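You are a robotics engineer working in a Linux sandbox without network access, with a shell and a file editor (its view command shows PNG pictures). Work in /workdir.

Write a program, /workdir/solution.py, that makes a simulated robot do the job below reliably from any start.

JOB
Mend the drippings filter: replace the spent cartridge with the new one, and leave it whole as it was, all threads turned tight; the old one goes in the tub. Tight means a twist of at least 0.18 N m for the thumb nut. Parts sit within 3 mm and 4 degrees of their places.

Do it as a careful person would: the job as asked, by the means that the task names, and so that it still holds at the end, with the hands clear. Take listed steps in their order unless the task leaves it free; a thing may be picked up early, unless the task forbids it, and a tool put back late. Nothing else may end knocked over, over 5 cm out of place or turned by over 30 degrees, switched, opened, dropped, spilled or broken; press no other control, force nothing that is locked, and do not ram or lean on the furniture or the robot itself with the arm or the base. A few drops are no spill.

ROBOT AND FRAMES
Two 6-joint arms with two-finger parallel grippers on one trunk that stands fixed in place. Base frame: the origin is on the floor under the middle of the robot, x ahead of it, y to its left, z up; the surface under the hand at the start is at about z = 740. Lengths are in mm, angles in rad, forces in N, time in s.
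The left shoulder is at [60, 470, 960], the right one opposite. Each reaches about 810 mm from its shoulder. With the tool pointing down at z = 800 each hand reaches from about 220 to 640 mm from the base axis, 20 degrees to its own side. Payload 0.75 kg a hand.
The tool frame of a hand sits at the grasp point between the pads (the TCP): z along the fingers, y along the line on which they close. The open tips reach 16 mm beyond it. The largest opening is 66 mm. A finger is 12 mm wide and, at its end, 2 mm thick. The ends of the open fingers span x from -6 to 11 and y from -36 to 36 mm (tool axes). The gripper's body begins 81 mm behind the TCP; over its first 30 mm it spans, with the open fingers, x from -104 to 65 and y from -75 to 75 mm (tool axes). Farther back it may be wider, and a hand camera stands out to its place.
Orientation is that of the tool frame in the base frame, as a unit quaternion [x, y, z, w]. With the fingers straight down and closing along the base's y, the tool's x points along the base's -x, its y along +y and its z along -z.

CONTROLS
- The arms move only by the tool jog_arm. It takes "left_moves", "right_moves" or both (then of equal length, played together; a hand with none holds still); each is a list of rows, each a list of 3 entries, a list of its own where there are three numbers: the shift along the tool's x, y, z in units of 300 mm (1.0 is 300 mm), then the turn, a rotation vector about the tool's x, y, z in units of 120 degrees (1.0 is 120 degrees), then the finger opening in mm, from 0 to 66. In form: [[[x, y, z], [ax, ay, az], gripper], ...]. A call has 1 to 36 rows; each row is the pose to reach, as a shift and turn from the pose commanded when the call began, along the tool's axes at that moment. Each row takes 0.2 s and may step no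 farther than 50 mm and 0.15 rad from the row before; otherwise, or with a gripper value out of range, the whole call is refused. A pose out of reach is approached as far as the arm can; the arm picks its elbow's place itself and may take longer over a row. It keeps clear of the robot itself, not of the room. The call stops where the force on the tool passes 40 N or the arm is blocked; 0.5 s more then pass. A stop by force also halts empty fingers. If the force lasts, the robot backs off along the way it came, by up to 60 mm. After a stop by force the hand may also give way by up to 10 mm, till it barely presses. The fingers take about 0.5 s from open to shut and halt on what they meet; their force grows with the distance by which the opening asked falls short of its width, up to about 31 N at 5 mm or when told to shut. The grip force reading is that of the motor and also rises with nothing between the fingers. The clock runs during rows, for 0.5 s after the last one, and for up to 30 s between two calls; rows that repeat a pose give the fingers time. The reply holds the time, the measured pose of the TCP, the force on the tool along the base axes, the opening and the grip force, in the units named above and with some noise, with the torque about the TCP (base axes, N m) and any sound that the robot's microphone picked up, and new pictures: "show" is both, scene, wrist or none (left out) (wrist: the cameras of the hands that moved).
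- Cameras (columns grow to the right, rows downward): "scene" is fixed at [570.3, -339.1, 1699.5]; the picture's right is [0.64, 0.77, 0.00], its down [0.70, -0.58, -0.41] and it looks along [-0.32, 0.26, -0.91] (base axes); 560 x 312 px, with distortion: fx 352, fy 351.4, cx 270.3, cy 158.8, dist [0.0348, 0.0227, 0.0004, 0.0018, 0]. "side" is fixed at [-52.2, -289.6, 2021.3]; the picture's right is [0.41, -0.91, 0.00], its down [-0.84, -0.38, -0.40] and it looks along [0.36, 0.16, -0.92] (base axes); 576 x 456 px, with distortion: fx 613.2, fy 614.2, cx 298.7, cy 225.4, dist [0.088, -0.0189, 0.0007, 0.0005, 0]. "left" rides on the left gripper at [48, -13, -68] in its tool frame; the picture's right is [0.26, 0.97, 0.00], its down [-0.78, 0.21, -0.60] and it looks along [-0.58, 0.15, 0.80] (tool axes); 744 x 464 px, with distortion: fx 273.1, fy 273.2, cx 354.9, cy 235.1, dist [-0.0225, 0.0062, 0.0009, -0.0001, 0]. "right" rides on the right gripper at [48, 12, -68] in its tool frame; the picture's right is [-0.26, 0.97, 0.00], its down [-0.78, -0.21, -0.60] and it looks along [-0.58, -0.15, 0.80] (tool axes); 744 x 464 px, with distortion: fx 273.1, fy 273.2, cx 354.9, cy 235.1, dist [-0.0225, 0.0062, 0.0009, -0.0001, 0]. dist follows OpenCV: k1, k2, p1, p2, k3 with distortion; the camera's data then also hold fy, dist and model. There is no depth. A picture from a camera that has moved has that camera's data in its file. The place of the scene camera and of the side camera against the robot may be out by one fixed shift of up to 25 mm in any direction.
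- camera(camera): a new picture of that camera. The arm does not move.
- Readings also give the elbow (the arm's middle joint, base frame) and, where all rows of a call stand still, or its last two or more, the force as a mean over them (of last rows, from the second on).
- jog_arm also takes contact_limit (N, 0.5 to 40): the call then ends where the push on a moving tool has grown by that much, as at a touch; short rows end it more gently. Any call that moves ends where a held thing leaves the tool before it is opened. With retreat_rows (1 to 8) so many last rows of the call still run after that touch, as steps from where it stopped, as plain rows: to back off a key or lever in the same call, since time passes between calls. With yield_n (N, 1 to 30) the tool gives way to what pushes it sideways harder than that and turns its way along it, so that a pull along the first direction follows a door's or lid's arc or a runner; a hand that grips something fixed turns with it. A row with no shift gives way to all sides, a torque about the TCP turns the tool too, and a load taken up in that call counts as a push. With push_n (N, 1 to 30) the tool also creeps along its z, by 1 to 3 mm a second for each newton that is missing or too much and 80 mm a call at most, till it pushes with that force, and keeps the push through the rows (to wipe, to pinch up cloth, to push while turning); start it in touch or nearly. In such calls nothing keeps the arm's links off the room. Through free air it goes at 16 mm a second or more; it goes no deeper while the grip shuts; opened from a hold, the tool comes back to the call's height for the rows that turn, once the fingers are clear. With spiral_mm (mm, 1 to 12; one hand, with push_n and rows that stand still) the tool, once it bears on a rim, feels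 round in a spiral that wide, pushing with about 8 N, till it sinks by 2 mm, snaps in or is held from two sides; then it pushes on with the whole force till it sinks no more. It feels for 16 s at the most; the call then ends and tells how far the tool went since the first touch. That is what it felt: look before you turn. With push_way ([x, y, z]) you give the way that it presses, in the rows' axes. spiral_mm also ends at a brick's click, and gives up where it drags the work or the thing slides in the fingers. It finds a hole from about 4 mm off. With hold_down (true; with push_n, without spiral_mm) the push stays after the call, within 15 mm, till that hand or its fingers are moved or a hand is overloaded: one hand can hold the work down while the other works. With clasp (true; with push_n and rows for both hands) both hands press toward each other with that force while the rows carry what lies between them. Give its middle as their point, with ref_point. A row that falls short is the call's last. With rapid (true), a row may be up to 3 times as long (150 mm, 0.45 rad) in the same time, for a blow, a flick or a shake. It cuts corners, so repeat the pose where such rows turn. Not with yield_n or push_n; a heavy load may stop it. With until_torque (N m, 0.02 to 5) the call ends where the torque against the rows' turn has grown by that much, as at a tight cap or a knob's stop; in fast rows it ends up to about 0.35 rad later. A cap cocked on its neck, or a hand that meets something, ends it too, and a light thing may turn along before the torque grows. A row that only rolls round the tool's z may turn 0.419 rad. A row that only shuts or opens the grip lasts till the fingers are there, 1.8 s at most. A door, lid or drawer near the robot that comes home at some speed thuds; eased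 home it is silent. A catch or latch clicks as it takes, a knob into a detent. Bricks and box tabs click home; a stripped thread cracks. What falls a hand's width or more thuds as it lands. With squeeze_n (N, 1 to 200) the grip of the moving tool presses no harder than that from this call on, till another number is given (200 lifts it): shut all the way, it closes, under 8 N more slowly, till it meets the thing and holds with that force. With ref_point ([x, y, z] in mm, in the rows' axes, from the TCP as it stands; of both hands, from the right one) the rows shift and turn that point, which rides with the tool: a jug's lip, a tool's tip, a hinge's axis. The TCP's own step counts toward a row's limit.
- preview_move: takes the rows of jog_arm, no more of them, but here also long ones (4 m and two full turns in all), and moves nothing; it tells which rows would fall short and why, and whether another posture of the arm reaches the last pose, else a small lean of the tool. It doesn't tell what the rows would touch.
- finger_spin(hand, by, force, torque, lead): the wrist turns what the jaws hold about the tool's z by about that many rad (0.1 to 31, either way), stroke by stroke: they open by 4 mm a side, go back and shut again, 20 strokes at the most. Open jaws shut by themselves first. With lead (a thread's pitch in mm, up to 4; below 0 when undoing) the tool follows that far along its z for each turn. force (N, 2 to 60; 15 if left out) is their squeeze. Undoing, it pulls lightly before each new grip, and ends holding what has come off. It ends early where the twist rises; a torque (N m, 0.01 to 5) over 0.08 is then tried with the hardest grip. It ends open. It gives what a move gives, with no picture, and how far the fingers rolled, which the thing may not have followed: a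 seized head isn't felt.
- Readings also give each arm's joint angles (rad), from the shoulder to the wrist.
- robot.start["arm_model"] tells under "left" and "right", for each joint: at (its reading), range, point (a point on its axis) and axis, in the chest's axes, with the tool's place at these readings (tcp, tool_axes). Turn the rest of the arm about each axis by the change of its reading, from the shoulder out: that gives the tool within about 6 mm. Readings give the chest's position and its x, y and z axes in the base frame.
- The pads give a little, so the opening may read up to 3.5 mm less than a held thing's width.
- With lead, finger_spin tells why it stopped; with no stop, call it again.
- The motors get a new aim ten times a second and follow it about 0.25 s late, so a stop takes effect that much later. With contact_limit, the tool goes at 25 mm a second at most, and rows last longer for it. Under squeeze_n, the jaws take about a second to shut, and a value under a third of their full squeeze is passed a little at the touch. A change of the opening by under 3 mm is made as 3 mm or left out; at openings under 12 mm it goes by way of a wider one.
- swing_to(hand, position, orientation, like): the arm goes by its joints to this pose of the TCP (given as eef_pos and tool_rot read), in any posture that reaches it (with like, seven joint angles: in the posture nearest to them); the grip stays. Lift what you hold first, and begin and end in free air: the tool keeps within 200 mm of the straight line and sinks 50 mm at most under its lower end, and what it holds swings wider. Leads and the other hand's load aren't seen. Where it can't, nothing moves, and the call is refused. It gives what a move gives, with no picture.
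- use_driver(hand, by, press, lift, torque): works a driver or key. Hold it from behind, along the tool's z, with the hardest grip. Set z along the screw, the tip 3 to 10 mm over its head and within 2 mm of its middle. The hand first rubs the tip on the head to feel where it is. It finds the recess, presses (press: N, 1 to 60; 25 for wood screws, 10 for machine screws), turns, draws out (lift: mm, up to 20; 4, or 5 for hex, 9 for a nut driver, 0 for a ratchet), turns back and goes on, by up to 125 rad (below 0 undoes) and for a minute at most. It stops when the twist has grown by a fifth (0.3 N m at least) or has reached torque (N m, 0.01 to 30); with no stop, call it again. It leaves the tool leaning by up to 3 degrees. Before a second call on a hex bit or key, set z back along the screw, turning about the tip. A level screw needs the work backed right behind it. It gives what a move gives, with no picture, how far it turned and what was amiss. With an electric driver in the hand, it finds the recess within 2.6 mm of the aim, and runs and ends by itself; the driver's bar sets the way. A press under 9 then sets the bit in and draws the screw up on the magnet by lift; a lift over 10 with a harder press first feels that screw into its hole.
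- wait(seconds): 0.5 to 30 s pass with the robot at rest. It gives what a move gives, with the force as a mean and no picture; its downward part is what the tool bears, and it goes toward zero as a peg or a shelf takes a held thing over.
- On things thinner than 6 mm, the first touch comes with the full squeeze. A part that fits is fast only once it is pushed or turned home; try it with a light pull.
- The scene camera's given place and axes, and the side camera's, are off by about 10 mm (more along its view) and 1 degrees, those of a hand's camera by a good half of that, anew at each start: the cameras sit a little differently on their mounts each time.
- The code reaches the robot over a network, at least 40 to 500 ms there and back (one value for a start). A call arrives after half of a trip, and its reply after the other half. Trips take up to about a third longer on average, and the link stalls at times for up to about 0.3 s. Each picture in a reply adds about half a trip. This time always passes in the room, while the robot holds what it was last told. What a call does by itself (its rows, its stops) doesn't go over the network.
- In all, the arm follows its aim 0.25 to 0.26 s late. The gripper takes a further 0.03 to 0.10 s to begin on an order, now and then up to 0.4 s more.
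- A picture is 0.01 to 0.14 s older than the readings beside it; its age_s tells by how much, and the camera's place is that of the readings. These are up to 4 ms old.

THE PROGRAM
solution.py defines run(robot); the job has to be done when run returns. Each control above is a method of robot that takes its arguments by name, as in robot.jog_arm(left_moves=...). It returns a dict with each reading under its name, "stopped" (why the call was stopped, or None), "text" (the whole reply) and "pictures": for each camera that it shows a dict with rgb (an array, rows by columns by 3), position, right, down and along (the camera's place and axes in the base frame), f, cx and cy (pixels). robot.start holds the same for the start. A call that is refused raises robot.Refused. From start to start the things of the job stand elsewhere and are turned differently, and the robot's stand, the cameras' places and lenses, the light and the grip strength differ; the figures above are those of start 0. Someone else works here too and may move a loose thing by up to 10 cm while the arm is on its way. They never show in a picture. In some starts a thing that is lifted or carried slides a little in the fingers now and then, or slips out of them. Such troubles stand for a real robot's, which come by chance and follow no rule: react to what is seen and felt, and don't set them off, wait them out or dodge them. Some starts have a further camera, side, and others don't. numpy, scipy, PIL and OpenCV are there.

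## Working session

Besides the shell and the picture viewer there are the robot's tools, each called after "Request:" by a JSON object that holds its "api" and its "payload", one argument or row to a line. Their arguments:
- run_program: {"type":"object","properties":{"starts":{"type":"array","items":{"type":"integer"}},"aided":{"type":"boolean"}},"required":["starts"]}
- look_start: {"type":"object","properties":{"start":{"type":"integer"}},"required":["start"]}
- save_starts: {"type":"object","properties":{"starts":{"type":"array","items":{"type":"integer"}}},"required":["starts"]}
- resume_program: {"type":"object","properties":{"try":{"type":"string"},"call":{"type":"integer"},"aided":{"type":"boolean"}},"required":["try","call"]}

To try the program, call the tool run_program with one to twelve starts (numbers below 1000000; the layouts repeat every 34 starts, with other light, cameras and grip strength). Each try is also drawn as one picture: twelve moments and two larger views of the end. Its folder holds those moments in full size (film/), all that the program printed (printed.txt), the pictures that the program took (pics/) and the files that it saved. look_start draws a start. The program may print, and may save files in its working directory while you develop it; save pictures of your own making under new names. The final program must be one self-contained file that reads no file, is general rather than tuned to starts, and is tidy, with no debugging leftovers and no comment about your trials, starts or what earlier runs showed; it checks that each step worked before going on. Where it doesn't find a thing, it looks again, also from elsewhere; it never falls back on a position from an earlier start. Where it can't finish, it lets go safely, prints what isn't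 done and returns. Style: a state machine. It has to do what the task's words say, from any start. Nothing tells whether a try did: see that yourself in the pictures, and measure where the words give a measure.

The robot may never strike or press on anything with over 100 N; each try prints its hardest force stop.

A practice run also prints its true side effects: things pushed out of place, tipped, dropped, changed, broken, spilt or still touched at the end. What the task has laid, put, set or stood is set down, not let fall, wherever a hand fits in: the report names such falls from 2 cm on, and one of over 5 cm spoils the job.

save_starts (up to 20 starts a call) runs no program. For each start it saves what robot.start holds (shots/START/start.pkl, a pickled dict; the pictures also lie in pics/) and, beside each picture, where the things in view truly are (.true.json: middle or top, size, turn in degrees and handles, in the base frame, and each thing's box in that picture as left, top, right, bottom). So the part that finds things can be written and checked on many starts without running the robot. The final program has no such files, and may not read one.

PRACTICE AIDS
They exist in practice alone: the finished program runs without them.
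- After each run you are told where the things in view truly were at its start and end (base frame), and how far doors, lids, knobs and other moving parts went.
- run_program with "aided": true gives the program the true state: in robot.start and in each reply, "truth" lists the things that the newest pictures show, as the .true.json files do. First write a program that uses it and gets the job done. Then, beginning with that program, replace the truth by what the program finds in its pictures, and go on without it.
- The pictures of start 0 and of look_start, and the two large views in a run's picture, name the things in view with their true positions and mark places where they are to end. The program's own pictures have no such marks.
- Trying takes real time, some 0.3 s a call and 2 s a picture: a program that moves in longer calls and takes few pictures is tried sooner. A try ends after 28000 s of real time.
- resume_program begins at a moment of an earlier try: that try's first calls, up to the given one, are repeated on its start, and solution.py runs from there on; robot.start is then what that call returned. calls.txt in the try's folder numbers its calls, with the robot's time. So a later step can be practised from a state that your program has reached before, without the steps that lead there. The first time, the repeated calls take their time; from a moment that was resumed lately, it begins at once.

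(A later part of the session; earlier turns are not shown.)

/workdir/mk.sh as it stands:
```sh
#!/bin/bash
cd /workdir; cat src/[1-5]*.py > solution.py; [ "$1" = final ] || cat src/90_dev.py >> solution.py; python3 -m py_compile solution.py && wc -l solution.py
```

```bash
cd /workdir; cat src/40_world.py; cat src/30_parts.py
```

```text
# ------------------------------------------------------------------ the work place, and ways through it

class Where(Enum):
    FILTER = auto()
    TABLE = auto()
    TUB = auto()
    HAND = auto()
    LOST = auto()


@dataclass
class Move:
    """One carry of a part: by which grip and arm, how the tool is turned at both ends, and where to."""
    part: Part
    grip: Grip
    arm: Arm
    lean: float
    pick_yaw: float
    to: Where
    foot: np.ndarray
    put_yaw: float


HOVER = 42.0
RELAY_COST = 5.0
BODY_FRONT, BODY_TOP = 174.0, 856.0  # the hand has to keep before or over the robot's own base


def hand_points(opening):
    """Points on the hull of the fingers, the camera, the gripper's body and the wrist, in the tool's frame."""
    fingers = [(x, side * (opening / 2 + y), z) for side in (-1, 1) for x, y, z in
               ((-4, 3, 16), (10, 3, 16), (-14, 16, -15), (16, 16, -15), (-26, 25, -45), (26, 25, -45))]
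    cross = [(x, y) for x in (-104, -70, -35, 0, 35, 65) for y in (-75, -40, 0, 40, 75) if abs(x) < 40 or abs(y) < 50]
    body = [(x, y, z) for x, y in cross for z in (-81, -150)]
    wrist = [(x, y, -200) for x in (-45, 45) for y in (-45, 45)]
    return np.array(fingers + [(68, -35, -55), (68, 35, -55)] + body + wrist, float)


def foot_points(part, place):
    return np.vstack([ring(place, part.radius, 12), ring(place, part.radius / 2, 12), place.p])


class World:
    """What is known of the table and the things on it."""

    def __init__(self):
        self.table = TABLE_ABOUT
        self.filter = self.tub = self.leaflet = self.bare = None
        self.where = {part: Where.FILTER for part in (SPENT, DISC, NUT, SLEEVE, BASKET, LID)} | {NEW: Where.LOST}
        self.places = {}
        self.wanted = {NEW, SPENT}  # the parts round which the hand needs room
        self.failed = []            # part, arm, lean and yaw of each hold that didn't work
        self.rise, self.tight, self.nut_free = 0.0, True, False

    def parts(self, where):
        return [part for part in self.where if self.where[part] is where]

    def lose(self, part):
        self.places[part], self.where[part] = self.place(part), Where.LOST

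    def last_seen(self, thing):
        if thing is Where.FILTER:
            return self.filter.p
        if thing is Where.TUB:
            return self.tub
        return np.r_[self.places[thing].p[:2], self.table] if thing in self.places else None

    def seat(self, part):
        return part.seat + self.rise * (part is NUT)

    def place(self, part):
        return self.filter.raised(self.seat(part)) if self.where[part] is Where.FILTER else self.places[part]

    def perched(self):
        """Whether the clamp disc is parked on the thumb nut, where the fingers can reach well down round its rim."""
        return self.where[DISC] is Where.TABLE and self.places[DISC].p[2] > self.table + NUT.height / 2

    def grip(self, part):
        return BY_THE_HUB if part is DISC and self.where[DISC] is Where.TABLE and not self.perched() else part.grip

    def top(self, without=None):
        """The filter's height over the crock's step."""
        return max([ROD_TIP] + [self.seat(part) + part.height for part in self.parts(Where.FILTER) if part is not without])

    def filter_shape(self):
        """The filter as it stands, without the edges of the parts that have play on the rod."""
        shape = CROCK + SEAL
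        for part in self.parts(Where.FILTER):
            raised = part.shape.raised(self.seat(part))
            shape += raised.bulk() if part.on_rod else raised
        return shape

    def hiding(self, without=None):
        """Shapes and places of all that can hide a part."""
        things = [(part.shape, self.place(part)) for part in self.parts(Where.FILTER) + self.parts(Where.TABLE)
                  if part is not without]
        return things + [(CROCK, self.filter)]

    def room(self, points, ignore=()):
        """How far points are from the robot and from everything on the table, but for the things to ignore."""
        posts = [(self.places[part].p, part.radius, part.height) for part in self.parts(Where.TABLE) if part not in ignore]
        if Where.FILTER not in ignore:
            posts += [(self.filter.p, 64, 0), (self.filter.p, 20, ROD_TIP)]
            posts += [(self.filter.p, part.radius, self.seat(part) + part.height) for part in self.parts(Where.FILTER)]
        if self.tub is not None and Where.TUB not in ignore:
            posts.append((self.tub, TUB_RADIUS, TUB_HEIGHT - TUB_FLOOR))
        x, y, z = np.moveaxis(points, -1, 0)
        room = np.minimum(np.maximum(x - BODY_FRONT, z - BODY_TOP), 200.0)
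        for foot, radius, height in posts:
            room = np.minimum(room, np.maximum(np.hypot(x - foot[0], y - foot[1]) - radius, z - foot[2] - height))
        if self.leaflet is not None:
            x, y, z = np.moveaxis((points - self.leaflet.p) @ self.leaflet.R, -1, 0)
            before = (z * LEAFLET_BACK - x * LEAFLET_HEIGHT) / math.hypot(LEAFLET_BACK, LEAFLET_HEIGHT)
            room = np.minimum(room, np.max([before, np.abs(y) - LEAFLET_HALF, z - LEAFLET_HEIGHT], 0) - 8)
        return room

    def route(self, arm, goal, load):
        """Frames on the straight way from the tool to a goal, raised where the hand or its load needs room."""
        frames = [arm.tool] + between(arm.tool, goal, 25, 8)
        along = np.linalg.norm([(frame.p - goal.p)[:2] for frame in frames], axis=1)
        ramps = 1.2 * np.maximum(np.abs(along - along[:, None]) - 26, 0)
        for _ in range(2):
            lifts = np.max([self.headroom(arm, frame, load) for frame in frames] - ramps, 1)
            frames = [arm.eased(frame.shifted(lift * UP)) for frame, lift in zip(frames, lifts)]
        return frames + [goal]

    def headroom(self, arm, frame, load):
        """How far a frame has to be raised for the hand and its load to be clear."""
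        lifts = np.arange(0, 330, 8.0)
        points = frame.p + np.vstack([hand_points(arm.gap), load]) @ frame.R.T + lifts[:, None, None] * UP
        room = np.minimum(self.room(points), points[..., 2] - self.table).min(1)
        return lifts[np.argmax(np.minimum(room, 20))]

    # choosing arm, lean, turn and parking spot

    def site(self, part, grip, arm, lean, where, feet):
        """For each place of a part's foot: the cost of the best grasp there, and that grasp's yaw."""
        lift = self.top(part) - part.seat + 4 if where is Where.FILTER else 0
        if where is Where.FILTER and part.on_rod:
            lift = ROD_TIP - part.seat + 3
        hull, costs, yaws = hand_points(grip.opening), [], []
        for offset in grip.yaws:
            yaws.append(arm.azimuth(feet) + arm.side * offset)
            tool = grip.tool(feet, pointing(yaws[-1], lean), arm.side)
            cost = np.maximum(arm.chain.strain(tool), arm.chain.strain(tool.shifted(lift * UP))) + (offset / 70) ** 2
            cost += 3 * sum(np.abs(yaws[-1] - yaw) < 8 for *hold, yaw in self.failed if hold == [part, arm, lean])
            near = np.isfinite(cost)
            points = tool.p[near, None] + hull @ tool.R[near].transpose(0, 2, 1)
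            room = self.room(points, (part, where) + (NUT,) * (part is DISC)).min(1)
            cost[near] += np.where(room < 4, np.inf, beyond(35 - room, 10))
            costs.append(cost + (lean / grip.easy_lean) ** 2)
        best = np.argmin(costs, 0), np.arange(len(feet))
        return np.array(costs)[best], np.array(yaws)[best]

    def spots(self, part):
        """Places where a part could be parked, and what speaks against each. The nut gets room for the disc on top."""
        wide = DISC if part is NUT else part
        grid = level_grid(self.table)
        patch = disc_of(wide.radius + 15).astype(np.float32)
        clutter = cv2.filter2D(1.0 - self.bare.astype(np.float32), -1, patch / patch.sum())
        feet, clutter = grid[::4, ::4].reshape(-1, 3), clutter[::4, ::4].ravel()
        outline = feet[:, None] + foot_points(wide, Axis(np.zeros(3), UP))
        room = np.minimum(self.room(outline, (part,)), self.room(outline - 60 * UP, (part,))).min(1)
        cost = 25 * clutter + beyond(45 - room, 12) + np.linalg.norm(feet - self.filter.p, axis=1) / 400
        wanted = [self.places[other].p for other in self.parts(Where.TABLE) if other is not part and other in self.wanted]
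        for foot in wanted + [self.tub] * (self.where[SPENT] is not Where.TUB):
            apart = np.linalg.norm((feet - foot)[:, :2], axis=1) - wide.radius
            cost += beyond((160 if part.height > 60 else 80) - apart, 12)
        usable = (room > 15) & (clutter < 0.3) & (feet[:, 0] > 280 + wide.radius / 2) & (np.abs(feet[:, 1]) < 500 - wide.radius)
        if part is DISC and self.where[NUT] is Where.TABLE and self.where[DISC] is not Where.TABLE:
            return np.vstack([feet[usable], self.places[NUT].at(NUT.height)]), np.r_[cost[usable] + 30, 0]
        return feet[usable], cost[usable]

    def plan(self, part, to, arms, last_move):
        """The best next move of a part: straight to where it is to go, or else onto the table on the way there."""
        source = self.where[part]
        home = Where.TUB if part is SPENT else Where.FILTER
        end = self.tub if home is Where.TUB else self.filter.at(part.seat)
        feet, against = self.spots(part)
        grip = last_move.grip if source is Where.HAND else self.grip(part)
        holds = [(arm, lean) for arm in arms for lean in grip.leans]
        stops = [self.site(part, grip, *hold, Where.TABLE, feet) for hold in holds]
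        ends = [self.site(part, grip, *hold, home, end[None]) for hold in holds]
        onward = np.min([stop[0] + final[0] for stop, final in zip(stops, ends)], 0)
        options = []
        for (arm, lean), stop, final in zip(holds, stops, ends):
            if source is not Where.HAND:
                (first,), (yaw,) = self.site(part, grip, arm, lean, source, self.place(part).p[None])
                first += 0.5 * (last_move is None or arm is not last_move.arm)
            else:
                first, yaw = 0 if (arm, lean) == (last_move.arm, last_move.lean) else np.inf, last_move.pick_yaw
            if to is not Where.TABLE:
                options.append((first + final[0][0], Move(part, grip, arm, lean, yaw, to, end, final[1][0])))
            if len(feet):
                total = first + stop[0] + against + onward + RELAY_COST
                k = total.argmin()
                options.append((total[k], Move(part, grip, arm, lean, yaw, Where.TABLE, feet[k], stop[1][k])))
        cost, move = min(options, key=lambda option: option[0], default=(np.inf, None))
        return move if np.isfinite(cost) else None

    def make_room(self, part, to, arms, last_move):
        """A move that takes another part out of the way of one that can't be got at: one that helps, or the nearest."""
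        def hindrance(other):
            self.where[other] = Where.HAND
            helps = self.plan(part, to, arms, last_move) is not None
            self.where[other] = Where.TABLE
            return 1000 * helps - apart[other]

        self.wanted.add(part)
        apart = {other: np.linalg.norm((self.places[other].p - self.place(part).p)[:2]) - other.radius
                 for other in self.parts(Where.TABLE) if other is not part and not (other is NUT and self.perched())}
        near = sorted((other for other in apart if apart[other] < 130), key=hindrance, reverse=True)
        return next(filter(None, (self.plan(other, Where.TABLE, arms, last_move) for other in near)), None)


# ------------------------------------------------------------------ the filter's parts

@dataclass(frozen=True)
class Grip:
    """A way to hold a part."""
    band: float         # the height over the part's foot at which the fingers take it
    pad: tuple          # where that point of its axis then lies, in the left tool's frame
    width: float        # the fingers' gap when they hold it
    opening: float
    leans: tuple = (0, 15, 30, 40)
    easy_lean: float = 25
    yaws: tuple = (0, -15, 15, -30, 30, -45, 45, -60, 60, -80, 80, -105, 105)

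    def tool(self, foot, R, side):
        """The tool's frame that holds the part when its foot is at a point."""
        return Frame(foot + self.band * UP - R @ (np.array(self.pad) * [1, side, 1]), R)


@dataclass(frozen=True, eq=False)
class Part:
    """A part of the filter. Its own heights count from its foot; seat and entry from the crock's step."""
    name: str
    shape: Shape
    radius: float
    height: float
    seat: float         # where its foot is when it is in place
    entry: float        # where its foot is when it meets what guides it there
    grip: Grip

    @property
    def on_rod(self):
        return self.entry == ROD_TIP


STEP_HEIGHT, ROD_TIP, NUT_TRAVEL = 88.0, 64.0, 6.2
CROCK = Shape(((63, -8.2), (50.9, -8.2), (48.6, 0)), (), ((0, 62, -88, -8.2), (0, 48.5, -8, 0), (0, 27.6, 0, 5.5)))
SEAL = Shape(((28.1, 5.1), (28.1, 0.2)))
CARTRIDGE = Shape(((26, 34), (26, 0.3), (26, 31), (3.8, 34)), ((26, 3, 31),), ((0, 25.5, 0, 34),))

LID = Part("filter lid",
           Shape(((58, 9.5), (13.7, 39.5), (14.7, 28.4)), ((14.3, 29, 39),),
                 ((0, 14, 29, 39), (0, 57.8, 8, 9.5), (0, 35, 8, 14))),
           58.5, 40, 97, 105, Grip(34, (3, 0, 4), 28.8, 56))
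BASKET = Part("strainer basket",
              Shape(((58.4, 28.5), (47.7, 28.5), (43.5, 3), (7, 25.7), (6.8, 3)), ((7, 3.5, 25.5),),
                    ((47.7, 58.3, 25.5, 28.5), (0, 7, 3, 25.7), (45, 48, 0.5, 25.5), (0, 45, 0.5, 3))),
              58.5, 28.5, 76.5, 102, Grip(18, (3, 0, 6.5), 13.0, 38))
SLEEVE = Part("hopper sleeve",
              Shape(((54.4, 110), (53.1, 109.9), (51.8, 108.4), (54.7, 0.3), (52, 0.2)), ((54.4, 5, 105),),
                    ((51.9, 54.4, 0, 108.4),)),
              54.5, 110, -8.2, 0, Grip(102, (3, -53.3, 0), 3.2, 32, (0,), yaws=(-30, 0, 20, 40, 60, 90, 120)))
NUT = Part("thumb nut",
           Shape(((14.1, 14.5), (13.8, 5.8), (3.2, 15.2)), ((14, 6, 14),), ((0, 13.6, 5.8, 14.5),)),
           14.5, 15, 52, ROD_TIP, Grip(10, (3, 0, 7.5), 26.8, 48, (0, 15, 30), 4))
DISC = Part("clamp disc",
            Shape(((28.2, 3.1), (28.3, 0.1), (11, 12), (11, 3.2)), ((11, 3.5, 11.5),), ((0, 27.8, 0, 3), (0, 10.8, 3, 12))),
            28.5, 12, 40, ROD_TIP, Grip(1.5, (3, 0, 4), 54.0, 66, (0,)))
BY_THE_HUB = Grip(8, (3.5, 0, 11.5), 21.6, 42, (0, 12, 25), 3)
SPENT = Part("spent cartridge", CARTRIDGE, 26.5, 34, 6, ROD_TIP, Grip(22, (3, 0, 5), 51.2, 66))
NEW = replace(SPENT, name="new cartridge")

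WHOLE = (LID.shape.raised(LID.seat) + Shape(((63, -8.2), (55, -7.7)), (), ((0, 54.3, -8, 105),)) + CROCK.bulk())
TUB_RADIUS, TUB_FLOOR, TUB_HEIGHT = 88.0, 4.0, 40.0
LEAFLET_HALF, LEAFLET_BACK, LEAFLET_HEIGHT = 210.0, 135.0, 265.0
TABLE_ABOUT = 740.0
BLUE, YELLOW = 0.45, -0.6


# ------------------------------------------------------------------ finding things

def find_whole_filter(view):
    """The closed filter, by its blue lid; the place is that of the crock's step."""
    blue = ((view.tint() > BLUE) & (view.hidden == 0)).astype(np.uint8)
    _, _, stats, middles = cv2.connectedComponentsWithStats(blue)
    for k in 1 + np.argsort(-stats[1:, cv2.CC_STAT_AREA])[:3]:
        guess = view.on_level(middles[k], TABLE_ABOUT + STEP_HEIGHT + LID.entry)[0] - 8 * UP
        if stats[k, cv2.CC_STAT_AREA] > 150 and np.linalg.norm(guess - view.frame.p) < 600:
            step = locate(LID.shape, Axis(guess, UP), view, (40, 30), 6, tries=6).place.raised(-LID.seat)
            fit = refine(WHOLE, step, [view], step, 10, 5, reaches=(9, 6, 4, 3, 2, 1.5))
            if fit.share > 0.6 and fit.count > 80:
                return fit.place
    return None


def find_tub(views, table, others=()):
    """The middle of the yellow tub's floor: upright lines through it are yellow at both ends in every view."""
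    ends = np.array([level_grid(table + TUB_FLOOR), level_grid(table + TUB_HEIGHT)])
    votes = np.zeros(ends.shape[1:3])
    for view in views:
        yellow, seen = view.sample(view.tint(), view.project(ends)) < YELLOW, view.covers(ends, 900, others)
        near = (550 / np.linalg.norm(ends[1] - view.frame.p, axis=2)) ** 2
        votes += near * ((yellow & seen).all(0) * 1.0 - (~yellow & seen).any(0))
    votes = np.clip(votes, -1, 1).astype(np.float32)
    cells = np.mgrid[-104:105:CELL, -104:105:CELL].transpose(1, 2, 0)
    best, middle = 0.4, None
    for yaw in np.radians(np.arange(0, 90, 6)):
        out = np.abs(cells @ turn(UP * yaw)[:2, :2]).max(2)
        inside, around = out < 60, (out > 64) & (out < 80)
        kernel = (2 * inside / inside.sum() - around / around.sum()) / 3
        score = cv2.filter2D(votes, -1, kernel.astype(np.float32), borderType=cv2.BORDER_CONSTANT)
        if score.max() > best:
            best, middle = score.max(), ends[0].reshape(-1, 3)[score.argmax()]
    return middle


def shows_tub(view, middle, others):
    """Whether what a view shows of the floor round a point is the tub's."""
    floor = ring(Axis(middle, UP), 42, 36)
    seen = view.covers(floor, others=others)
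    return seen.sum() > 3 and np.mean(view.sample(view.tint(80), view.project(floor))[seen] < YELLOW / 2) > 0.8


def find_leaflet(views, table):
    """The frame at the middle of the leaning leaflet's foot, with x pointing behind it."""
    corners = np.array([(0, -LEAFLET_HALF, 1), (0, LEAFLET_HALF, 1), (LEAFLET_BACK, LEAFLET_HALF, LEAFLET_HEIGHT),
                        (LEAFLET_BACK, -LEAFLET_HALF, LEAFLET_HEIGHT)])
    sides = np.roll(corners, -1, 0) - corners
    outline = np.vstack([corners + sides * (k + 0.5) / 12 for k in range(12)])
    tangents = np.tile(unit(sides), (12, 1))

    def best_of(middle, spans, steps, blur):
        x, y, yaws = (m + np.arange(-span, span + 1e-6, step) for m, span, step in zip(middle, spans, steps))
        feet = np.array([(a, b, table) for a in x for b in y])
        scores = np.zeros((len(yaws), len(feet)))
        for row, R in zip(scores, turn(np.outer(np.radians(yaws), UP))):
            for view in views:
                pixels, normals = view.normals(feet[:, None] + outline @ R.T, tangents @ R.T)
                row += (view.edge_score(pixels, normals, blur) * view.shows(pixels)).mean(1) / len(views)
        row, column = np.unravel_index(scores.argmax(), scores.shape)
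        return (*feet[column, :2], yaws[row]), scores.max()

    rough, _ = best_of((580, 0, 0), (180, 252, 36), (10, 14, 3), 3)
    (x, y, yaw), score = best_of(rough, (9, 12, 2), (3, 4, 1), 1.5)
    return Frame(np.array([x, y, table]), turn(UP * math.radians(yaw))) if score > 0.15 else None


def find_bare_table(views, table):
    """A map of where some view shows a good patch of plain, light surface."""
    grid = level_grid(table)
    bare, near, patch = np.zeros(grid.shape[:2], np.uint8), np.ones((3, 3)), disc_of(36)
    for view in views:
        top = view.sample(cv2.GaussianBlur(view.tone, (0, 0), 1.0), view.project(grid))
        rough = (cv2.dilate(top, near) - cv2.erode(top, near)).max(2)
        plain = view.covers(grid) & (rough < 0.055) & (top.mean(2) > 0.65)
        bare |= cv2.morphologyEx(plain.astype(np.uint8), cv2.MORPH_OPEN, patch)
    return bare


def disc_of(radius):
    size = 2 * round(radius / CELL) + 1
    return cv2.getStructuringElement(cv2.MORPH_ELLIPSE, (size, size))


def fit_joint_errors(arms, sightings):
    """Sets the arms' reading errors so that all sightings show one upright filter; gives its place."""
    def misses(values):
        errors, step = dict(zip(arms, values[3:].reshape(-1, 6))), values[:3]
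        out = [values[3:] / math.radians(1.3), [(step[2] - STEP_HEIGHT - TABLE_ABOUT) / 3]]
        for arm, q, seen in sightings:
            place = arm.true_tool(q, errors[arm]) @ seen
            loose = 0.6 + np.linalg.norm(seen.at(LID.seat)) / 200
            out.append(np.r_[(place.at(LID.seat) - LID.seat * UP - step) / loose, place.a[:2] / math.radians(0.3)])
        return np.concatenate(out)

    arm, q, seen = sightings[0]
    start = np.concatenate([(arm.true_tool(q, arm.errors) @ seen).p] + [arm.errors for arm in arms])
    values = least_squares(misses, start, loss="soft_l1", x_scale=[1] * 3 + [0.01] * (len(start) - 3)).x
    for arm, errors in zip(arms, values[3:].reshape(-1, 6)):
        arm.errors = errors
    return Axis(values[:3], UP)
```

```bash
cd /workdir; cat src/20_arm.py; cat src/90_dev.py; ls runs/035_start29; tail -30 runs/035_start29/printed.txt
```

```text
# ------------------------------------------------------------------ the arms

def pointing(yaw, lean=0.0):
    """Tool axes with the fingers down, their tips leant toward yaw and the camera behind (degrees)."""
    return turn(np.multiply.outer(np.radians(yaw), UP)) @ turn([0, -math.radians(lean), 0]) @ np.diag([-1.0, 1.0, -1.0])


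def between(a, b, step, degrees):
    """Frames on the straight way from a to b, with b as the last."""
    rotation = turn_of(a.R.T @ b.R)
    count = max(1, math.ceil(max(np.linalg.norm(b.p - a.p) / step, math.degrees(np.linalg.norm(rotation)) / degrees)))
    return [Frame(a.p + (b.p - a.p) * k / count, a.R @ turn(rotation * k / count)) for k in range(1, count + 1)]


def beyond(excess, scale):
    """A cost that sets in where a limit is passed."""
    return (np.maximum(excess, 0) / scale) ** 2


class Chain:
    """The six joints of an arm: waist, shoulder, elbow, forearm roll, wrist pitch, wrist roll."""

    def __init__(self, model, chest):
        self.used = [j for j, axis in enumerate(model["axis"]) if any(axis)]
        self.at = np.array(model["at"])[self.used]
        self.range = np.array(model["range"])[self.used]
        self.points = np.array(model["point"])[self.used] @ chest.R.T + chest.p
        self.axes = unit(np.array(model["axis"])[self.used]) @ chest.R.T
        self.tool = chest @ Frame(np.array(model["tcp"]), turn(turn_of(np.array(model["tool_axes"]).T)))
        self.shoulder = self.points[1]
        upper = self.points[2] - self.shoulder
        self.upper, self.fore = np.linalg.norm(upper), np.linalg.norm(self.points[4] - self.points[2])
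        self.hand = np.linalg.norm(self.tool.p - self.points[4])
        self.lowest = math.atan2(upper[2], np.cross(self.axes[1], UP) @ upper) + self.at[1] - self.range[1, 1]

    def links(self, q):
        """The tool's frame, and each joint's point and axis."""
        frame, points, axes = Frame(np.zeros(3), np.eye(3)), [], []
        for point, axis, R in zip(self.points, self.axes, turn(self.axes * (q - self.at)[:, None])):
            points.append(frame.p + frame.R @ point)
            axes.append(frame.R @ axis)
            frame = frame @ Frame(point - R @ point, R)
        return frame @ self.tool, np.array(points), np.array(axes)

    def forward(self, q):
        return self.links(q)[0]

    def jacobian(self, q, point=None):
        """Shift of a point that rides with the tool (the TCP if left out) and the tool's turn, per joint."""
        tool, points, axes = self.links(q)
        return np.vstack([np.cross(axes, (tool.p if point is None else point) - points).T, axes.T])

    def weight(self, q):
        """Torque of the links' weight on each joint."""
        tool, points, axes = self.links(q)
        masses = ((2, points[1:3].mean(0), 0.8), (3, points[[2, 4]].mean(0), 0.7), (5, tool.p - 120 * tool.R[:, 2], 0.9))
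        return sum(-9.81e-3 * mass * np.cross(axes, middle - points)[:, 2] * (np.arange(6) < carriers)
                   for carriers, middle, mass in masses)

    def inverse(self, goal, q):
        q = np.array(q, float)
        for _ in range(40):
            tool, points, axes = self.links(q)
            miss = np.r_[goal.p - tool.p, 200 * turn_of(goal.R @ tool.R.T)]
            if np.abs(miss).max() < 0.01:
                break
            J = np.vstack([np.cross(axes, tool.p - points).T, 200 * axes.T])
            step = np.linalg.solve(J.T @ J + 4 * np.eye(6), J.T @ miss)
            q += step * min(1, 0.3 / np.abs(step).max())
            q[2] = max(q[2], STRAIGHT_ELBOW)
        return q

    def stretch(self, tool):
        """Distance from the shoulder to the wrist."""
        return np.linalg.norm(tool.p - self.hand * tool.R[..., 2] - self.shoulder, axis=-1)

    def spare(self, tool):
        """How many degrees the shoulder has left to its limit, and the wrist to being straight."""
        reach = tool.p - self.hand * tool.R[..., 2] - self.shoulder
        stretch, out = np.linalg.norm(reach, axis=-1), unit(reach * [1, 1, 0])
        rise = np.arcsin(reach[..., 2] / stretch)
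        bend = np.arccos(np.clip(stretch / (self.upper + self.fore), 0, 1))
        dip = np.arctan2(-tool.R[..., 2, 2], (tool.R[..., 2] * out).sum(-1))
        return np.degrees(rise + bend - self.lowest), np.degrees(rise - bend + dip)

    def strain(self, tool):
        """How awkward tool frames are: infinite where the elbow, the shoulder or the wrist would be at its end."""
        stretch, (shoulder, wrist) = self.stretch(tool), self.spare(tool)
        cost = beyond(stretch - 540, 30) + beyond(stretch - FULL_STRETCH, 2)
        cost += beyond(10 - shoulder, 5) + beyond(35 - wrist, 10)
        return np.where((stretch > FULL_STRETCH + 16) | (shoulder < 3.5) | (wrist < 18), np.inf, cost)


STRAIGHT_ELBOW = 0.27
EASY_STRETCH, FULL_STRETCH = 590, 600.5
JOINT_STEP = np.array([0.08, 0.06, 0.08, 0.12, 0.12, 0.14])
JOINT_STILL = np.radians([0.03, 0.06, 0.06, 0.1, 0.08, 0.15])
JOINT_SCATTER = np.radians([0.13, 0.25, 0.35, 0.15, 0.25, 0.2])
JOINT_GIVE = np.radians([0.3, 0.19, 0.25, 1.2, 1.0, 5.0])
NOMINAL_MOUNT = {"left": Frame(np.array([47.6, -12.5, -67.8]), turn(turn_of(np.array(
                     [[0.2565, 0.9665, 0], [-0.7755, 0.2058, -0.597], [-0.577, 0.1531, 0.8022]]).T))),
                 "right": Frame(np.array([47.6, 12.5, -67.8]), turn(turn_of(np.array(
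                     [[-0.2565, 0.9665, 0], [-0.7755, -0.2058, -0.597], [-0.577, -0.1531, 0.8022]]).T)))}


class Link:
    """The robot and its newest readings."""

    def __init__(self, robot):
        self.robot, self.state = robot, dict(robot.start)

    def call(self, control, **arguments):
        reply = getattr(self.robot, control)(**arguments)
        self.state.update(reply)
        return reply


class Arm:
    """One arm, moved in true base coordinates: it allows for its joints' reading errors, sag and friction."""

    def __init__(self, link, name):
        self.link, self.name = link, name
        self.side = 1 if name == "left" else -1
        axes = turn(turn_of(np.array(link.state["chest axes"]).T))
        self.chain = Chain(link.state["arm_model"][name], Frame(np.array(link.state["chest position"], float), axes))
        self.mount = NOMINAL_MOUNT[name]
        self.errors = np.zeros(6)
        self.opening = 66.0
        self.undo = -np.sign(self.chain.axes[5] @ self.chain.tool.R[:, 2])
        self.rest = Frame(np.array([240, 380 * self.side, 1090.0]), pointing(-15 * self.side))
        self.friction = np.zeros((2, 6))
        self.doubt = np.diag(np.r_[np.zeros(6), [0.002] * 6, [0.001] * 6] ** 2)
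        self.find_aim()

    # readings

    def reading(self, what):
        return self.link.state[f"{self.name}_{what}"]

    @property
    def q(self):
        """The joints' readings, sharpened by the finer reading of the tool's position."""
        q = np.array(self.reading("joint angles"))[self.chain.used]
        J = np.vstack([self.chain.jacobian(q)[:3] / 0.1, np.eye(6) / 0.0006])
        miss = np.r_[(self.reading("eef_pos") - self.chain.forward(q).p) / 0.1, np.zeros(6)]
        return q + np.linalg.lstsq(J, miss, rcond=None)[0]

    @property
    def gap(self):
        return self.reading("finger_gap")

    @property
    def push(self):
        """The upward force on the tool, with the joints' friction in it."""
        return self.reading("wrist_force")[2]

    @property
    def tool(self):
        return self.true_tool(self.q, self.errors)

    def true_tool(self, q, errors):
        return self.chain.forward(q + errors + self.bend(q))

    def joints_for(self, tool, seed):
        q = self.chain.inverse(tool, seed + self.errors)
        return q - self.errors - self.bend(q)

    def bend(self, q):
        """How far the hand's weight bends the wrist beyond its readings."""
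        return self.chain.weight(q) * [0, 0, 0, 0.017, 0.017, 0]

    def azimuth(self, point):
        way = point - self.chain.shoulder
        return np.degrees(np.arctan2(way[..., 1], way[..., 0]))

    def eased(self, tool):
        """A frame in free air brought into easy reach, by leaning the fingers in or out or else by drawing back."""
        out = unit((tool.p - self.chain.shoulder) * [1, 1, 0])
        outward = turn(np.cross(out, UP) * 0.02)
        for _ in range(90):
            too_far, too_straight = self.chain.stretch(tool) > EASY_STRETCH, self.chain.spare(tool)[1] < 20
            if too_far and (too_straight or tool.R[:, 2] @ out > 0.55):
                tool = tool.shifted(-5 * out)
            elif too_far or too_straight:
                tool = Frame(tool.p, (outward if too_far else outward.T) @ tool.R)
            else:
                break
        return tool

    def reachable(self, tool, tip=np.zeros(3)):
        """A frame leant outward about a point that rides with the tool, by as little as brings it within reach."""
        pivot = tool.p + tool.R @ tip
        lean = max(0, self.chain.stretch(tool) - FULL_STRETCH) / self.chain.hand
        R = turn(np.cross(unit((pivot - self.chain.shoulder) * [1, 1, 0]), UP) * lean)
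        return Frame(pivot + R @ (tool.p - pivot), R @ tool.R)

    # seeing

    def picture(self):
        return self.send([self.aim], show="wrist")["pictures"][self.name]

    def view_of(self, picture):
        tool = self.tool
        view = View(picture, tool @ self.mount)
        for side in (-1, 1):
            for body in FINGER_BODIES:
                view.hide(finger_points(body, self.gap, side) @ tool.R.T + tool.p)
        return view

    def look(self):
        return self.view_of(self.picture())

    def facing(self, point, yaw, lean, far):
        """The tool frame from which the camera sees a point between the fingers, far mm off."""
        R = pointing(yaw, lean)
        return Frame(point - unit(R @ [-48, 0, 85]) * far - R @ self.mount.p, R)

    def lookout(self, point, yaw, lean, far):
        """A frame in easy reach that faces a point, from farther off if need be; yaw counts from the arm's way."""
        while far < 420:
            frame = self.facing(point, self.azimuth(point) + yaw, lean, far)
            if self.chain.stretch(frame) < EASY_STRETCH:
                return frame
            yaw, lean, far = 0.9 * yaw, min(lean + 3, 25), far + 10
        return None

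    def overviews(self):
        """High frames that between them show this arm's half of the table."""
        return [Frame(np.array([290, 200 * self.side, 1110.0]), pointing(-yaw * self.side, 25)) for yaw in (45, 15, 75)]

    # the aim: the joint angles that the motors have been told, which the robot doesn't report

    def dead_band(self, q):
        """How far each joint's aim leads it when it turns down, and when it turns up."""
        weight = self.chain.weight(q)
        middle = -weight * np.radians([0, 0.19, 0.105, 0.8, 0.5, 0]) + self.friction[0]
        half = np.radians([0.14, 0.51 + 0.09 * abs(weight[1]), 0.44, 0.05, 0.22, 0.16]) + self.friction[1]
        return np.array([middle - half, middle + half])

    def lead(self, q, way):
        low, high = self.dead_band(q)
        return (low + high) / 2 + way * (high - low) / 2

    def find_aim(self):
        """Guesses the aim anew, after the robot has set it by itself."""
        q = self.q
        self.aim = q + self.lead(q, 0)
        spread = self.chain.jacobian(q, self.chain.shoulder) * (self.lead(q, 1) - self.lead(q, 0) + 0.003)
        self.doubt[:6], self.doubt[:, :6] = 0, 0
        self.doubt[:6, :6] = spread @ spread.T

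    def learn_aim(self, way):
        """A Kalman step on the aim and the dead bands, from where the joints that turned came to rest."""
        q, moved = self.q, way != 0
        to_joints = np.linalg.inv(self.chain.jacobian(self.aim, self.chain.shoulder))
        H = np.hstack([-to_joints, np.eye(6), np.diag(way)])[moved]
        self.doubt += np.diag(np.r_[[0.05] * 3, [1e-4] * 3, [3e-4] * 6, [1e-4] * 6] ** 2)
        spread = H @ self.doubt @ H.T + np.diag(JOINT_SCATTER[moved] ** 2)
        limit = 2.5 * np.sqrt(np.diag(spread))
        gain = self.doubt @ H.T @ np.linalg.inv(spread)
        change = gain @ np.clip((self.aim - q - self.lead(q, way))[moved], -limit, limit)
        self.doubt -= gain @ H @ self.doubt
        self.aim = self.aim + to_joints @ change[:6]
        self.friction += change[6:].reshape(2, 6)

    # moving

    def jog(self, steps, **options):
        rows = [[(step.p / 300).tolist(), (turned / math.radians(120)).tolist(), float(self.opening)]
                for step, turned in steps]
        return self.link.call("jog_arm", **{f"{self.name}_moves": rows}, **options)

    def send(self, aims, **options):
        """Takes the joints' aims through a list of values."""
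        start, frames = self.chain.forward(self.aim), []
        for aim in aims:
            frames += between(frames[-1] if frames else start, self.chain.forward(aim), 48, 8.3)
        steps = [start.inverse() @ frame for frame in frames]
        turns = [turn_of(step.R) for step in steps]
        if len(aims) > 1 and (len(frames) > 36 or np.linalg.norm(turns, axis=1).max() > 2.8):
            reply = self.send(aims[:len(aims) // 2], **options)
            return reply if reply["stopped"] else self.send(aims[len(aims) // 2:], **options)
        reply = self.jog(zip(steps, turns), **options)
        self.aim = np.array(aims[-1])
        if reply["stopped"] or "out of reach" in reply["text"]:
            self.find_aim()
        return reply

    def follow(self, frames, free=True):
        """Takes the tool through frames, with each joint's aim leading it across its dead band."""
        q = last = first = self.q
        lead, way, aims = self.aim - q, np.zeros(6), []
        for frame in frames:
            q = self.joints_for(frame, q)
            moved = np.abs(q - last) > JOINT_STILL
            way = np.where(moved, np.sign(q - last), way)
            last = np.where(moved, q, last)
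            aims.append(last + np.where(way == 0, lead, self.lead(q, way)))
            aims[-1][2] = max(aims[-1][2], STRAIGHT_ELBOW)
        reply = self.send(aims)
        if free and not reply["stopped"]:
            self.learn_aim(way * (np.abs(self.q - first) > 0.004))
        return reply

    def go(self, *goals, step=35.0, free=True):
        """Straight from frame to frame, gently at both ends; False if the robot stopped on the way."""
        fine, effort, q = [], [], self.q
        for goal in goals:
            fine += between(fine[-1] if fine else self.tool, goal, step / 4, 1.7)
        for frame in fine:
            last, q = q, self.joints_for(frame, q)
            effort.append(max(1 / 4, np.abs((q - last) / JOINT_STEP).max()))
        effort = np.cumsum(effort)
        count = math.ceil(effort[-1]) + (effort[-1] > 1)
        speed = np.minimum(1, np.minimum(np.arange(count) + 1, count - np.arange(count)) / 2)
        picks = np.searchsorted(effort, np.cumsum(speed) / speed.sum() * effort[-1] - 1e-9)
        return not self.follow([fine[k] for k in picks], free)["stopped"]

    def miss(self, goal, tip):
        """From a point that rides with the tool to where it would be with the tool at a goal."""
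        tool = self.tool
        return goal.p + goal.R @ tip - tool.p - tool.R @ tip

    def nudge(self, goal, tip, loose_z=1.5):
        """A small move by the few joints that serve best, as each joint that turns adds its scatter."""
        q, tool = self.q, self.tool
        weight = 1 / np.r_[0.3, 0.3, loose_z, np.radians([0.6, 0.6, 3])]
        J = self.chain.jacobian(q + self.errors, tool.p + tool.R @ tip) * weight[:, None]
        want = np.r_[self.miss(goal, tip), turn_of(goal.R @ tool.R.T)] * weight
        choices = []
        for moving in itertools.product((0, 1), repeat=6):
            step = np.linalg.lstsq(J * moving, want, rcond=None)[0] * moving
            choices.append((np.sum((J @ step - want) ** 2) + np.sum((0.5 * J * JOINT_SCATTER * moving) ** 2), step))
        step = min(choices[1:], key=lambda choice: choice[0])[1]
        aim = q + step + self.lead(q, np.sign(step))
        aim[2] = max(aim[2], STRAIGHT_ELBOW)
        if not self.send([aim])["stopped"]:
            self.learn_aim(np.sign(step) * (np.abs(self.q - q) > 0.002))

    def settle(self, goal, within, tip=np.zeros(3), height=1.5, tries=6):
        """Nudges the tool till a point on it is within so many mm of its goal, level and in height."""
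        for attempt in range(tries + 1):
            off = self.miss(goal, tip)
            leans = degrees_between(self.tool.R[:, 2], goal.R[:, 2])
            if math.hypot(*off[:2]) < within and abs(off[2]) < height and leans < 1.4:
                return True
            if attempt == 0 and leans >= 1.4:
                self.go(goal)
            elif attempt < tries:
                self.nudge(goal, tip, 0.3 * height / within)
        return False

    def press(self, q, newtons):
        """Holds the joints about q and bears down on what the tool touches."""
        torque = self.chain.jacobian(q)[2] * -newtons / 1000
        aim = q + JOINT_GIVE * torque + self.lead(q, np.sign(torque) * (np.abs(torque) > 0.3))
        aim[5] = self.aim[5]
        return self.send([(aim + self.aim) / 2, aim])

    def relax(self):
        """Takes the strain out of the arm, so that nothing springs when the fingers open."""
        q = self.q
        return self.send([np.r_[(q + self.lead(q, 0))[:5], self.aim[5]]])

    @property
    def rolled(self):
        """The last joint's aim, counted the way that undoes a screw under the fingers."""
        return self.undo * self.aim[5]

    def roll(self, to, step=0.41, pause=0, **options):
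        """Turns the last joint alone, and then stands still for so many rows."""
        by = to - self.rolled
        count = max(1, math.ceil(abs(by) / step))
        still = Frame(np.zeros(3), np.eye(3))
        reply = self.jog([(still, -UP * by * min(1, k / count)) for k in range(1, count + pause + 1)], **options)
        self.aim = np.r_[self.aim[:5], self.undo * to]
        if reply["stopped"]:
            self.find_aim()
        return reply

    def grip(self, opening, squeeze=200):
        self.opening = opening
        self.send([self.aim] * 2, squeeze_n=squeeze)
        return self.gap


# ---- dev wrapper
import pickle, time, sys, traceback
class Spy:
    def __init__(s, robot):
        s.robot = robot; s.start = robot.start; s.Refused = robot.Refused; s.log = []; s.txt = []; s.job = None; s.fits = []; s.T = {}; s.snaps = []
    def say(s, *a): s.txt.append(' '.join(str(np.round(x, 2)) if isinstance(x, (np.ndarray, float)) else str(x) for x in a))
    def __getattr__(s, name):
        def call(**kw):
            r = getattr(s.robot, name)(**kw)
            h = kw.get('hand') or ('left' if 'left_moves' in kw else 'right' if 'right_moves' in kw else None)
            arms = {a.name: (a.errors.copy(), a.mount.p, a.mount.R, a.friction.copy(), a.opening, a.aim.copy(), kw) for a in s.job.arms}
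            s.log.append((name, h, {**r, 'pictures': {c: {k: v for k, v in p.items() if k != 'rgb'} for c, p in (r.get('pictures') or {}).items()}}, arms))
            if h:
                s.job.link.state.update(r)
                a = [a for a in s.job.arms if a.name == h][0]; T = a.tool
                s.say(len(s.log), h[0], ' '.join(str(len(v)) if 'moves' in k else f'{k}={v}' for k, v in kw.items()), 't', r['time_s'], np.round(T.p, 1), np.round(np.degrees(T.R[:2, 2]), 1), 'F', np.round(r[h + '_wrist_force']).astype(int), 'Tz', r[h + '_ft_torque'][2], 'roll %.2f' % a.q[5], 'gap', r[h + '_finger_gap'], r['stopped'] or '', ' '.join(l for l in r['text'].split('\n') if not l.startswith(('left_', 'right_', 'chest', 'time', 'head', 'left joints', 'right joints'))))
            if r.get('pictures'):
                for t in r.get('truth', []):
                    if 'centre' in t:
                        now = (t['centre'], t.get('yaw'), t.get('tilt'))
                        if s.T.get(t['name']) != now: s.say('      truth', t['name'], *now)
                        s.T[t['name']] = now
            return r
        return call
    def dump(s):
        pickle.dump((s.log, s.start['arm_model']), open('log2.pkl', 'wb')); pickle.dump(s.fits, open('fits.pkl', 'wb'))
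        pickle.dump(s.snaps, open('snaps.pkl', 'wb'))
        open('log.txt', 'w').write('\n'.join(s.txt) + '\n')
RESUME = EXPERIMENT = None
def plainly(x):
    if isinstance(x, Part): return ('#part', x.name)
    if isinstance(x, Where): return ('#where', x.name)
    if isinstance(x, Arm): return ('#arm', x.name)
    if isinstance(x, (Frame, Axis, Move, Grip)): return ('#' + type(x).__name__, {k: plainly(v) for k, v in vars(x).items()})
    if isinstance(x, dict): return ('#dict', [(plainly(k), plainly(v)) for k, v in x.items()])
    if isinstance(x, list): return [plainly(v) for v in x]
    if isinstance(x, set): return ('#set', [plainly(v) for v in x])
    return x.copy() if isinstance(x, np.ndarray) and x.size < 1000 else x
def revive(x, J):
    if isinstance(x, list): return [revive(v, J) for v in x]
    if not (isinstance(x, tuple) and x and isinstance(x[0], str) and x[0][:1] == '#'): return x
    k, v = x[0][1:], x[1]
    if k == 'part': return [p for p in ASSEMBLY + (SPENT,) if p.name == v][0]
    if k == 'where': return Where[v]
    if k == 'set': return {revive(a, J) for a in v}
    if k == 'arm': return [a for a in J.arms if a.name == v][0]
    if k == 'dict': return {revive(a, J): revive(b, J) for a, b in v}
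    d = {a: revive(b, J) for a, b in v.items()}
    if k == 'Move' and 'grip' not in d: d['grip'] = d['part'].grip
    return globals()[k](**d)
def snapshot(J):
    return plainly([{k: v for k, v in vars(o).items() if k not in ('link', 'chain', 'arms', 'world', 'step')} for o in (J, J.world, *J.arms)])
def restore(J, g, name, call, state=None):
    n, first, snap = [s for s in pickle.loads(SNAPS[name]) if s[0] == call and state in (None, s[1])][-1 if state else 0]
    for o, d in zip((J, J.world, *J.arms), revive(snap, J)): vars(o).update(d)
    return State[first]
def run(robot):
    global locate
    np.set_printoptions(suppress=True, linewidth=200)
    g = Spy(robot); J = g.job = Job(g); plain = locate
    def flat(sh): return (sh.edges, sh.walls, sh.solids)
    def locate(shape, expected, view, within, tilt, others=(), tries=5):
        f = plain(shape, expected, view, within, tilt, others, tries); who = sys._getframe(1).f_code.co_name
        g.fits.append((len(g.log), who, flat(shape), (expected.p, expected.a), (f.place.p, f.place.a), f.share, f.count, [(flat(s), (p.p, p.a)) for s, p in others], within, tilt))
        g.say('    fit', who, 'share %.2f/%d' % (f.share, f.count), np.round(f.place.p, 1), np.round(np.degrees(f.place.a[:2]), 1), 'moved', np.round(f.place.p - expected.p, 1), '' if f.good else 'BAD')
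        return f
    if RESUME: first = restore(J, g, *RESUME)
    step = J.step; t0 = time.process_time()
    def logged(state):
        m = J.move; n = len(J.setbacks); w = J.world
        g.say('==', state.name, *((m.part.name, m.arm.name, m.lean, 'w%.0f' % m.grip.width, 'yaw %.0f %.0f' % (m.pick_yaw, m.put_yaw), m.to.name, np.round(m.foot)) if m and state.name == 'APPROACH' else (m.part.name,) if m and state.name != 'CHOOSE' else ()), 'rise %.1f' % w.rise)
        g.snaps.append((len(g.log), state.name, snapshot(J)))
        out = step(state)
        if state.name == 'SURVEY' and w.filter: g.say('== world', w.filter.p, 'tub', w.tub, 'new', w.places.get(NEW) and w.places[NEW].p, 'leaflet', w.leaflet and w.leaflet.p, *[np.degrees(a.errors) for a in J.arms])
        if len(J.setbacks) > n: g.say('== SETBACK', J.setbacks[-1]); print('setback at call', len(g.log), state.name, J.setbacks[-1])
        return out
    J.step = logged
    try:
        if RESUME and EXPERIMENT: EXPERIMENT(J, g)
        elif RESUME:
            while first is not State.DONE: first = J.step(first)
        else: J.run()
    finally: g.say('== cpu', time.process_time() - t0); g.dump(); locate = plain
calls.txt
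film
film.png
fits.pkl
log.txt
log2.pkl
prev.pkl
printed.txt
snaps.pkl
solution.py
```

```bash
cd /workdir; cat runs/035_start29/printed.txt; grep -n "^==" runs/035_start29/log.txt | cut -c1-200 | head -60; tail -5 runs/035_start29/calls.txt; ./mk.sh; diff solution.py runs/035_start29/solution.py | head -50
```

```text
1:== cpu 0.21
124 74.9 s preview_move
125 75.0 s preview_move
126 75.0 s preview_move
127 75.1 s preview_move
128 75.2 s preview_move
1895 solution.py
1030d1029
< BODY_FRONT, BODY_TOP = 174.0, 856.0  # the hand has to keep before or over the robot's own base
1056d1054
<         self.failed = []            # part, arm, lean and yaw of each hold that didn't work
1104c1102
<         """How far points are from the robot and from everything on the table, but for the things to ignore."""
---
>         """How far points are from everything on the table, but for the things to ignore."""
1112c1110
<         room = np.minimum(np.maximum(x - BODY_FRONT, z - BODY_TOP), 200.0)
---
>         room = np.full(x.shape, 200.0)
1150d1147
<             cost += 3 * sum(np.abs(yaws[-1] - yaw) < 8 for *hold, yaw in self.failed if hold == [part, arm, lean])
1248d1244
< CREEP = 0.6                # how far the wide parts shift toward the arm as they seat
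1351,1353c1347,1349
<         asked = height = self.height_over(place)
<         while asked > lowest:
<             asked, before, last = max(asked - (step if height - asked < 4 else 4), lowest), self.arm.push, height
---
>         asked = self.height_over(place)
>         while asked > lowest and self.height_over(place) - asked < 4:
>             asked, before = max(asked - step, lowest), self.arm.push
1355,1356c1351
<             height = self.height_over(place)
<             if self.arm.push > max(15, before + 8) or (height - asked >= 4 and last - height < 2):
---
>             if self.arm.push > max(15, before + 8):
1358c1353
<         return height
---
>         return self.height_over(place)
1657d1651
<             world.failed.append([part, arm, move.lean, move.pick_yaw])
1695,1699d1688
<     def guide(self, height):
<         """The place at a height on the line along which the held part goes on."""
<         outward = -pointing(self.move.put_yaw)[:, 0] * (0 if self.move.part.on_rod else CREEP)
<         return Axis(self.world.filter.at(height) + outward, self.world.filter.a)
< 
1701,1704c1690,1692
<         world, move, arm = self.world, self.move, self.arm
<         part = move.part
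<         seat, clear = part.seat + NUT_TRAVEL * (part is NUT), max(world.top(), part.entry) + 18
<         self.travel(self.holding(self.guide(clear)))
---
>         world, arm, part = self.world, self.arm, self.move.part
>         seat = part.seat + NUT_TRAVEL * (part is NUT)
>         self.travel(self.holding(world.filter.raised(max(world.top(), part.entry) + 18)))
```

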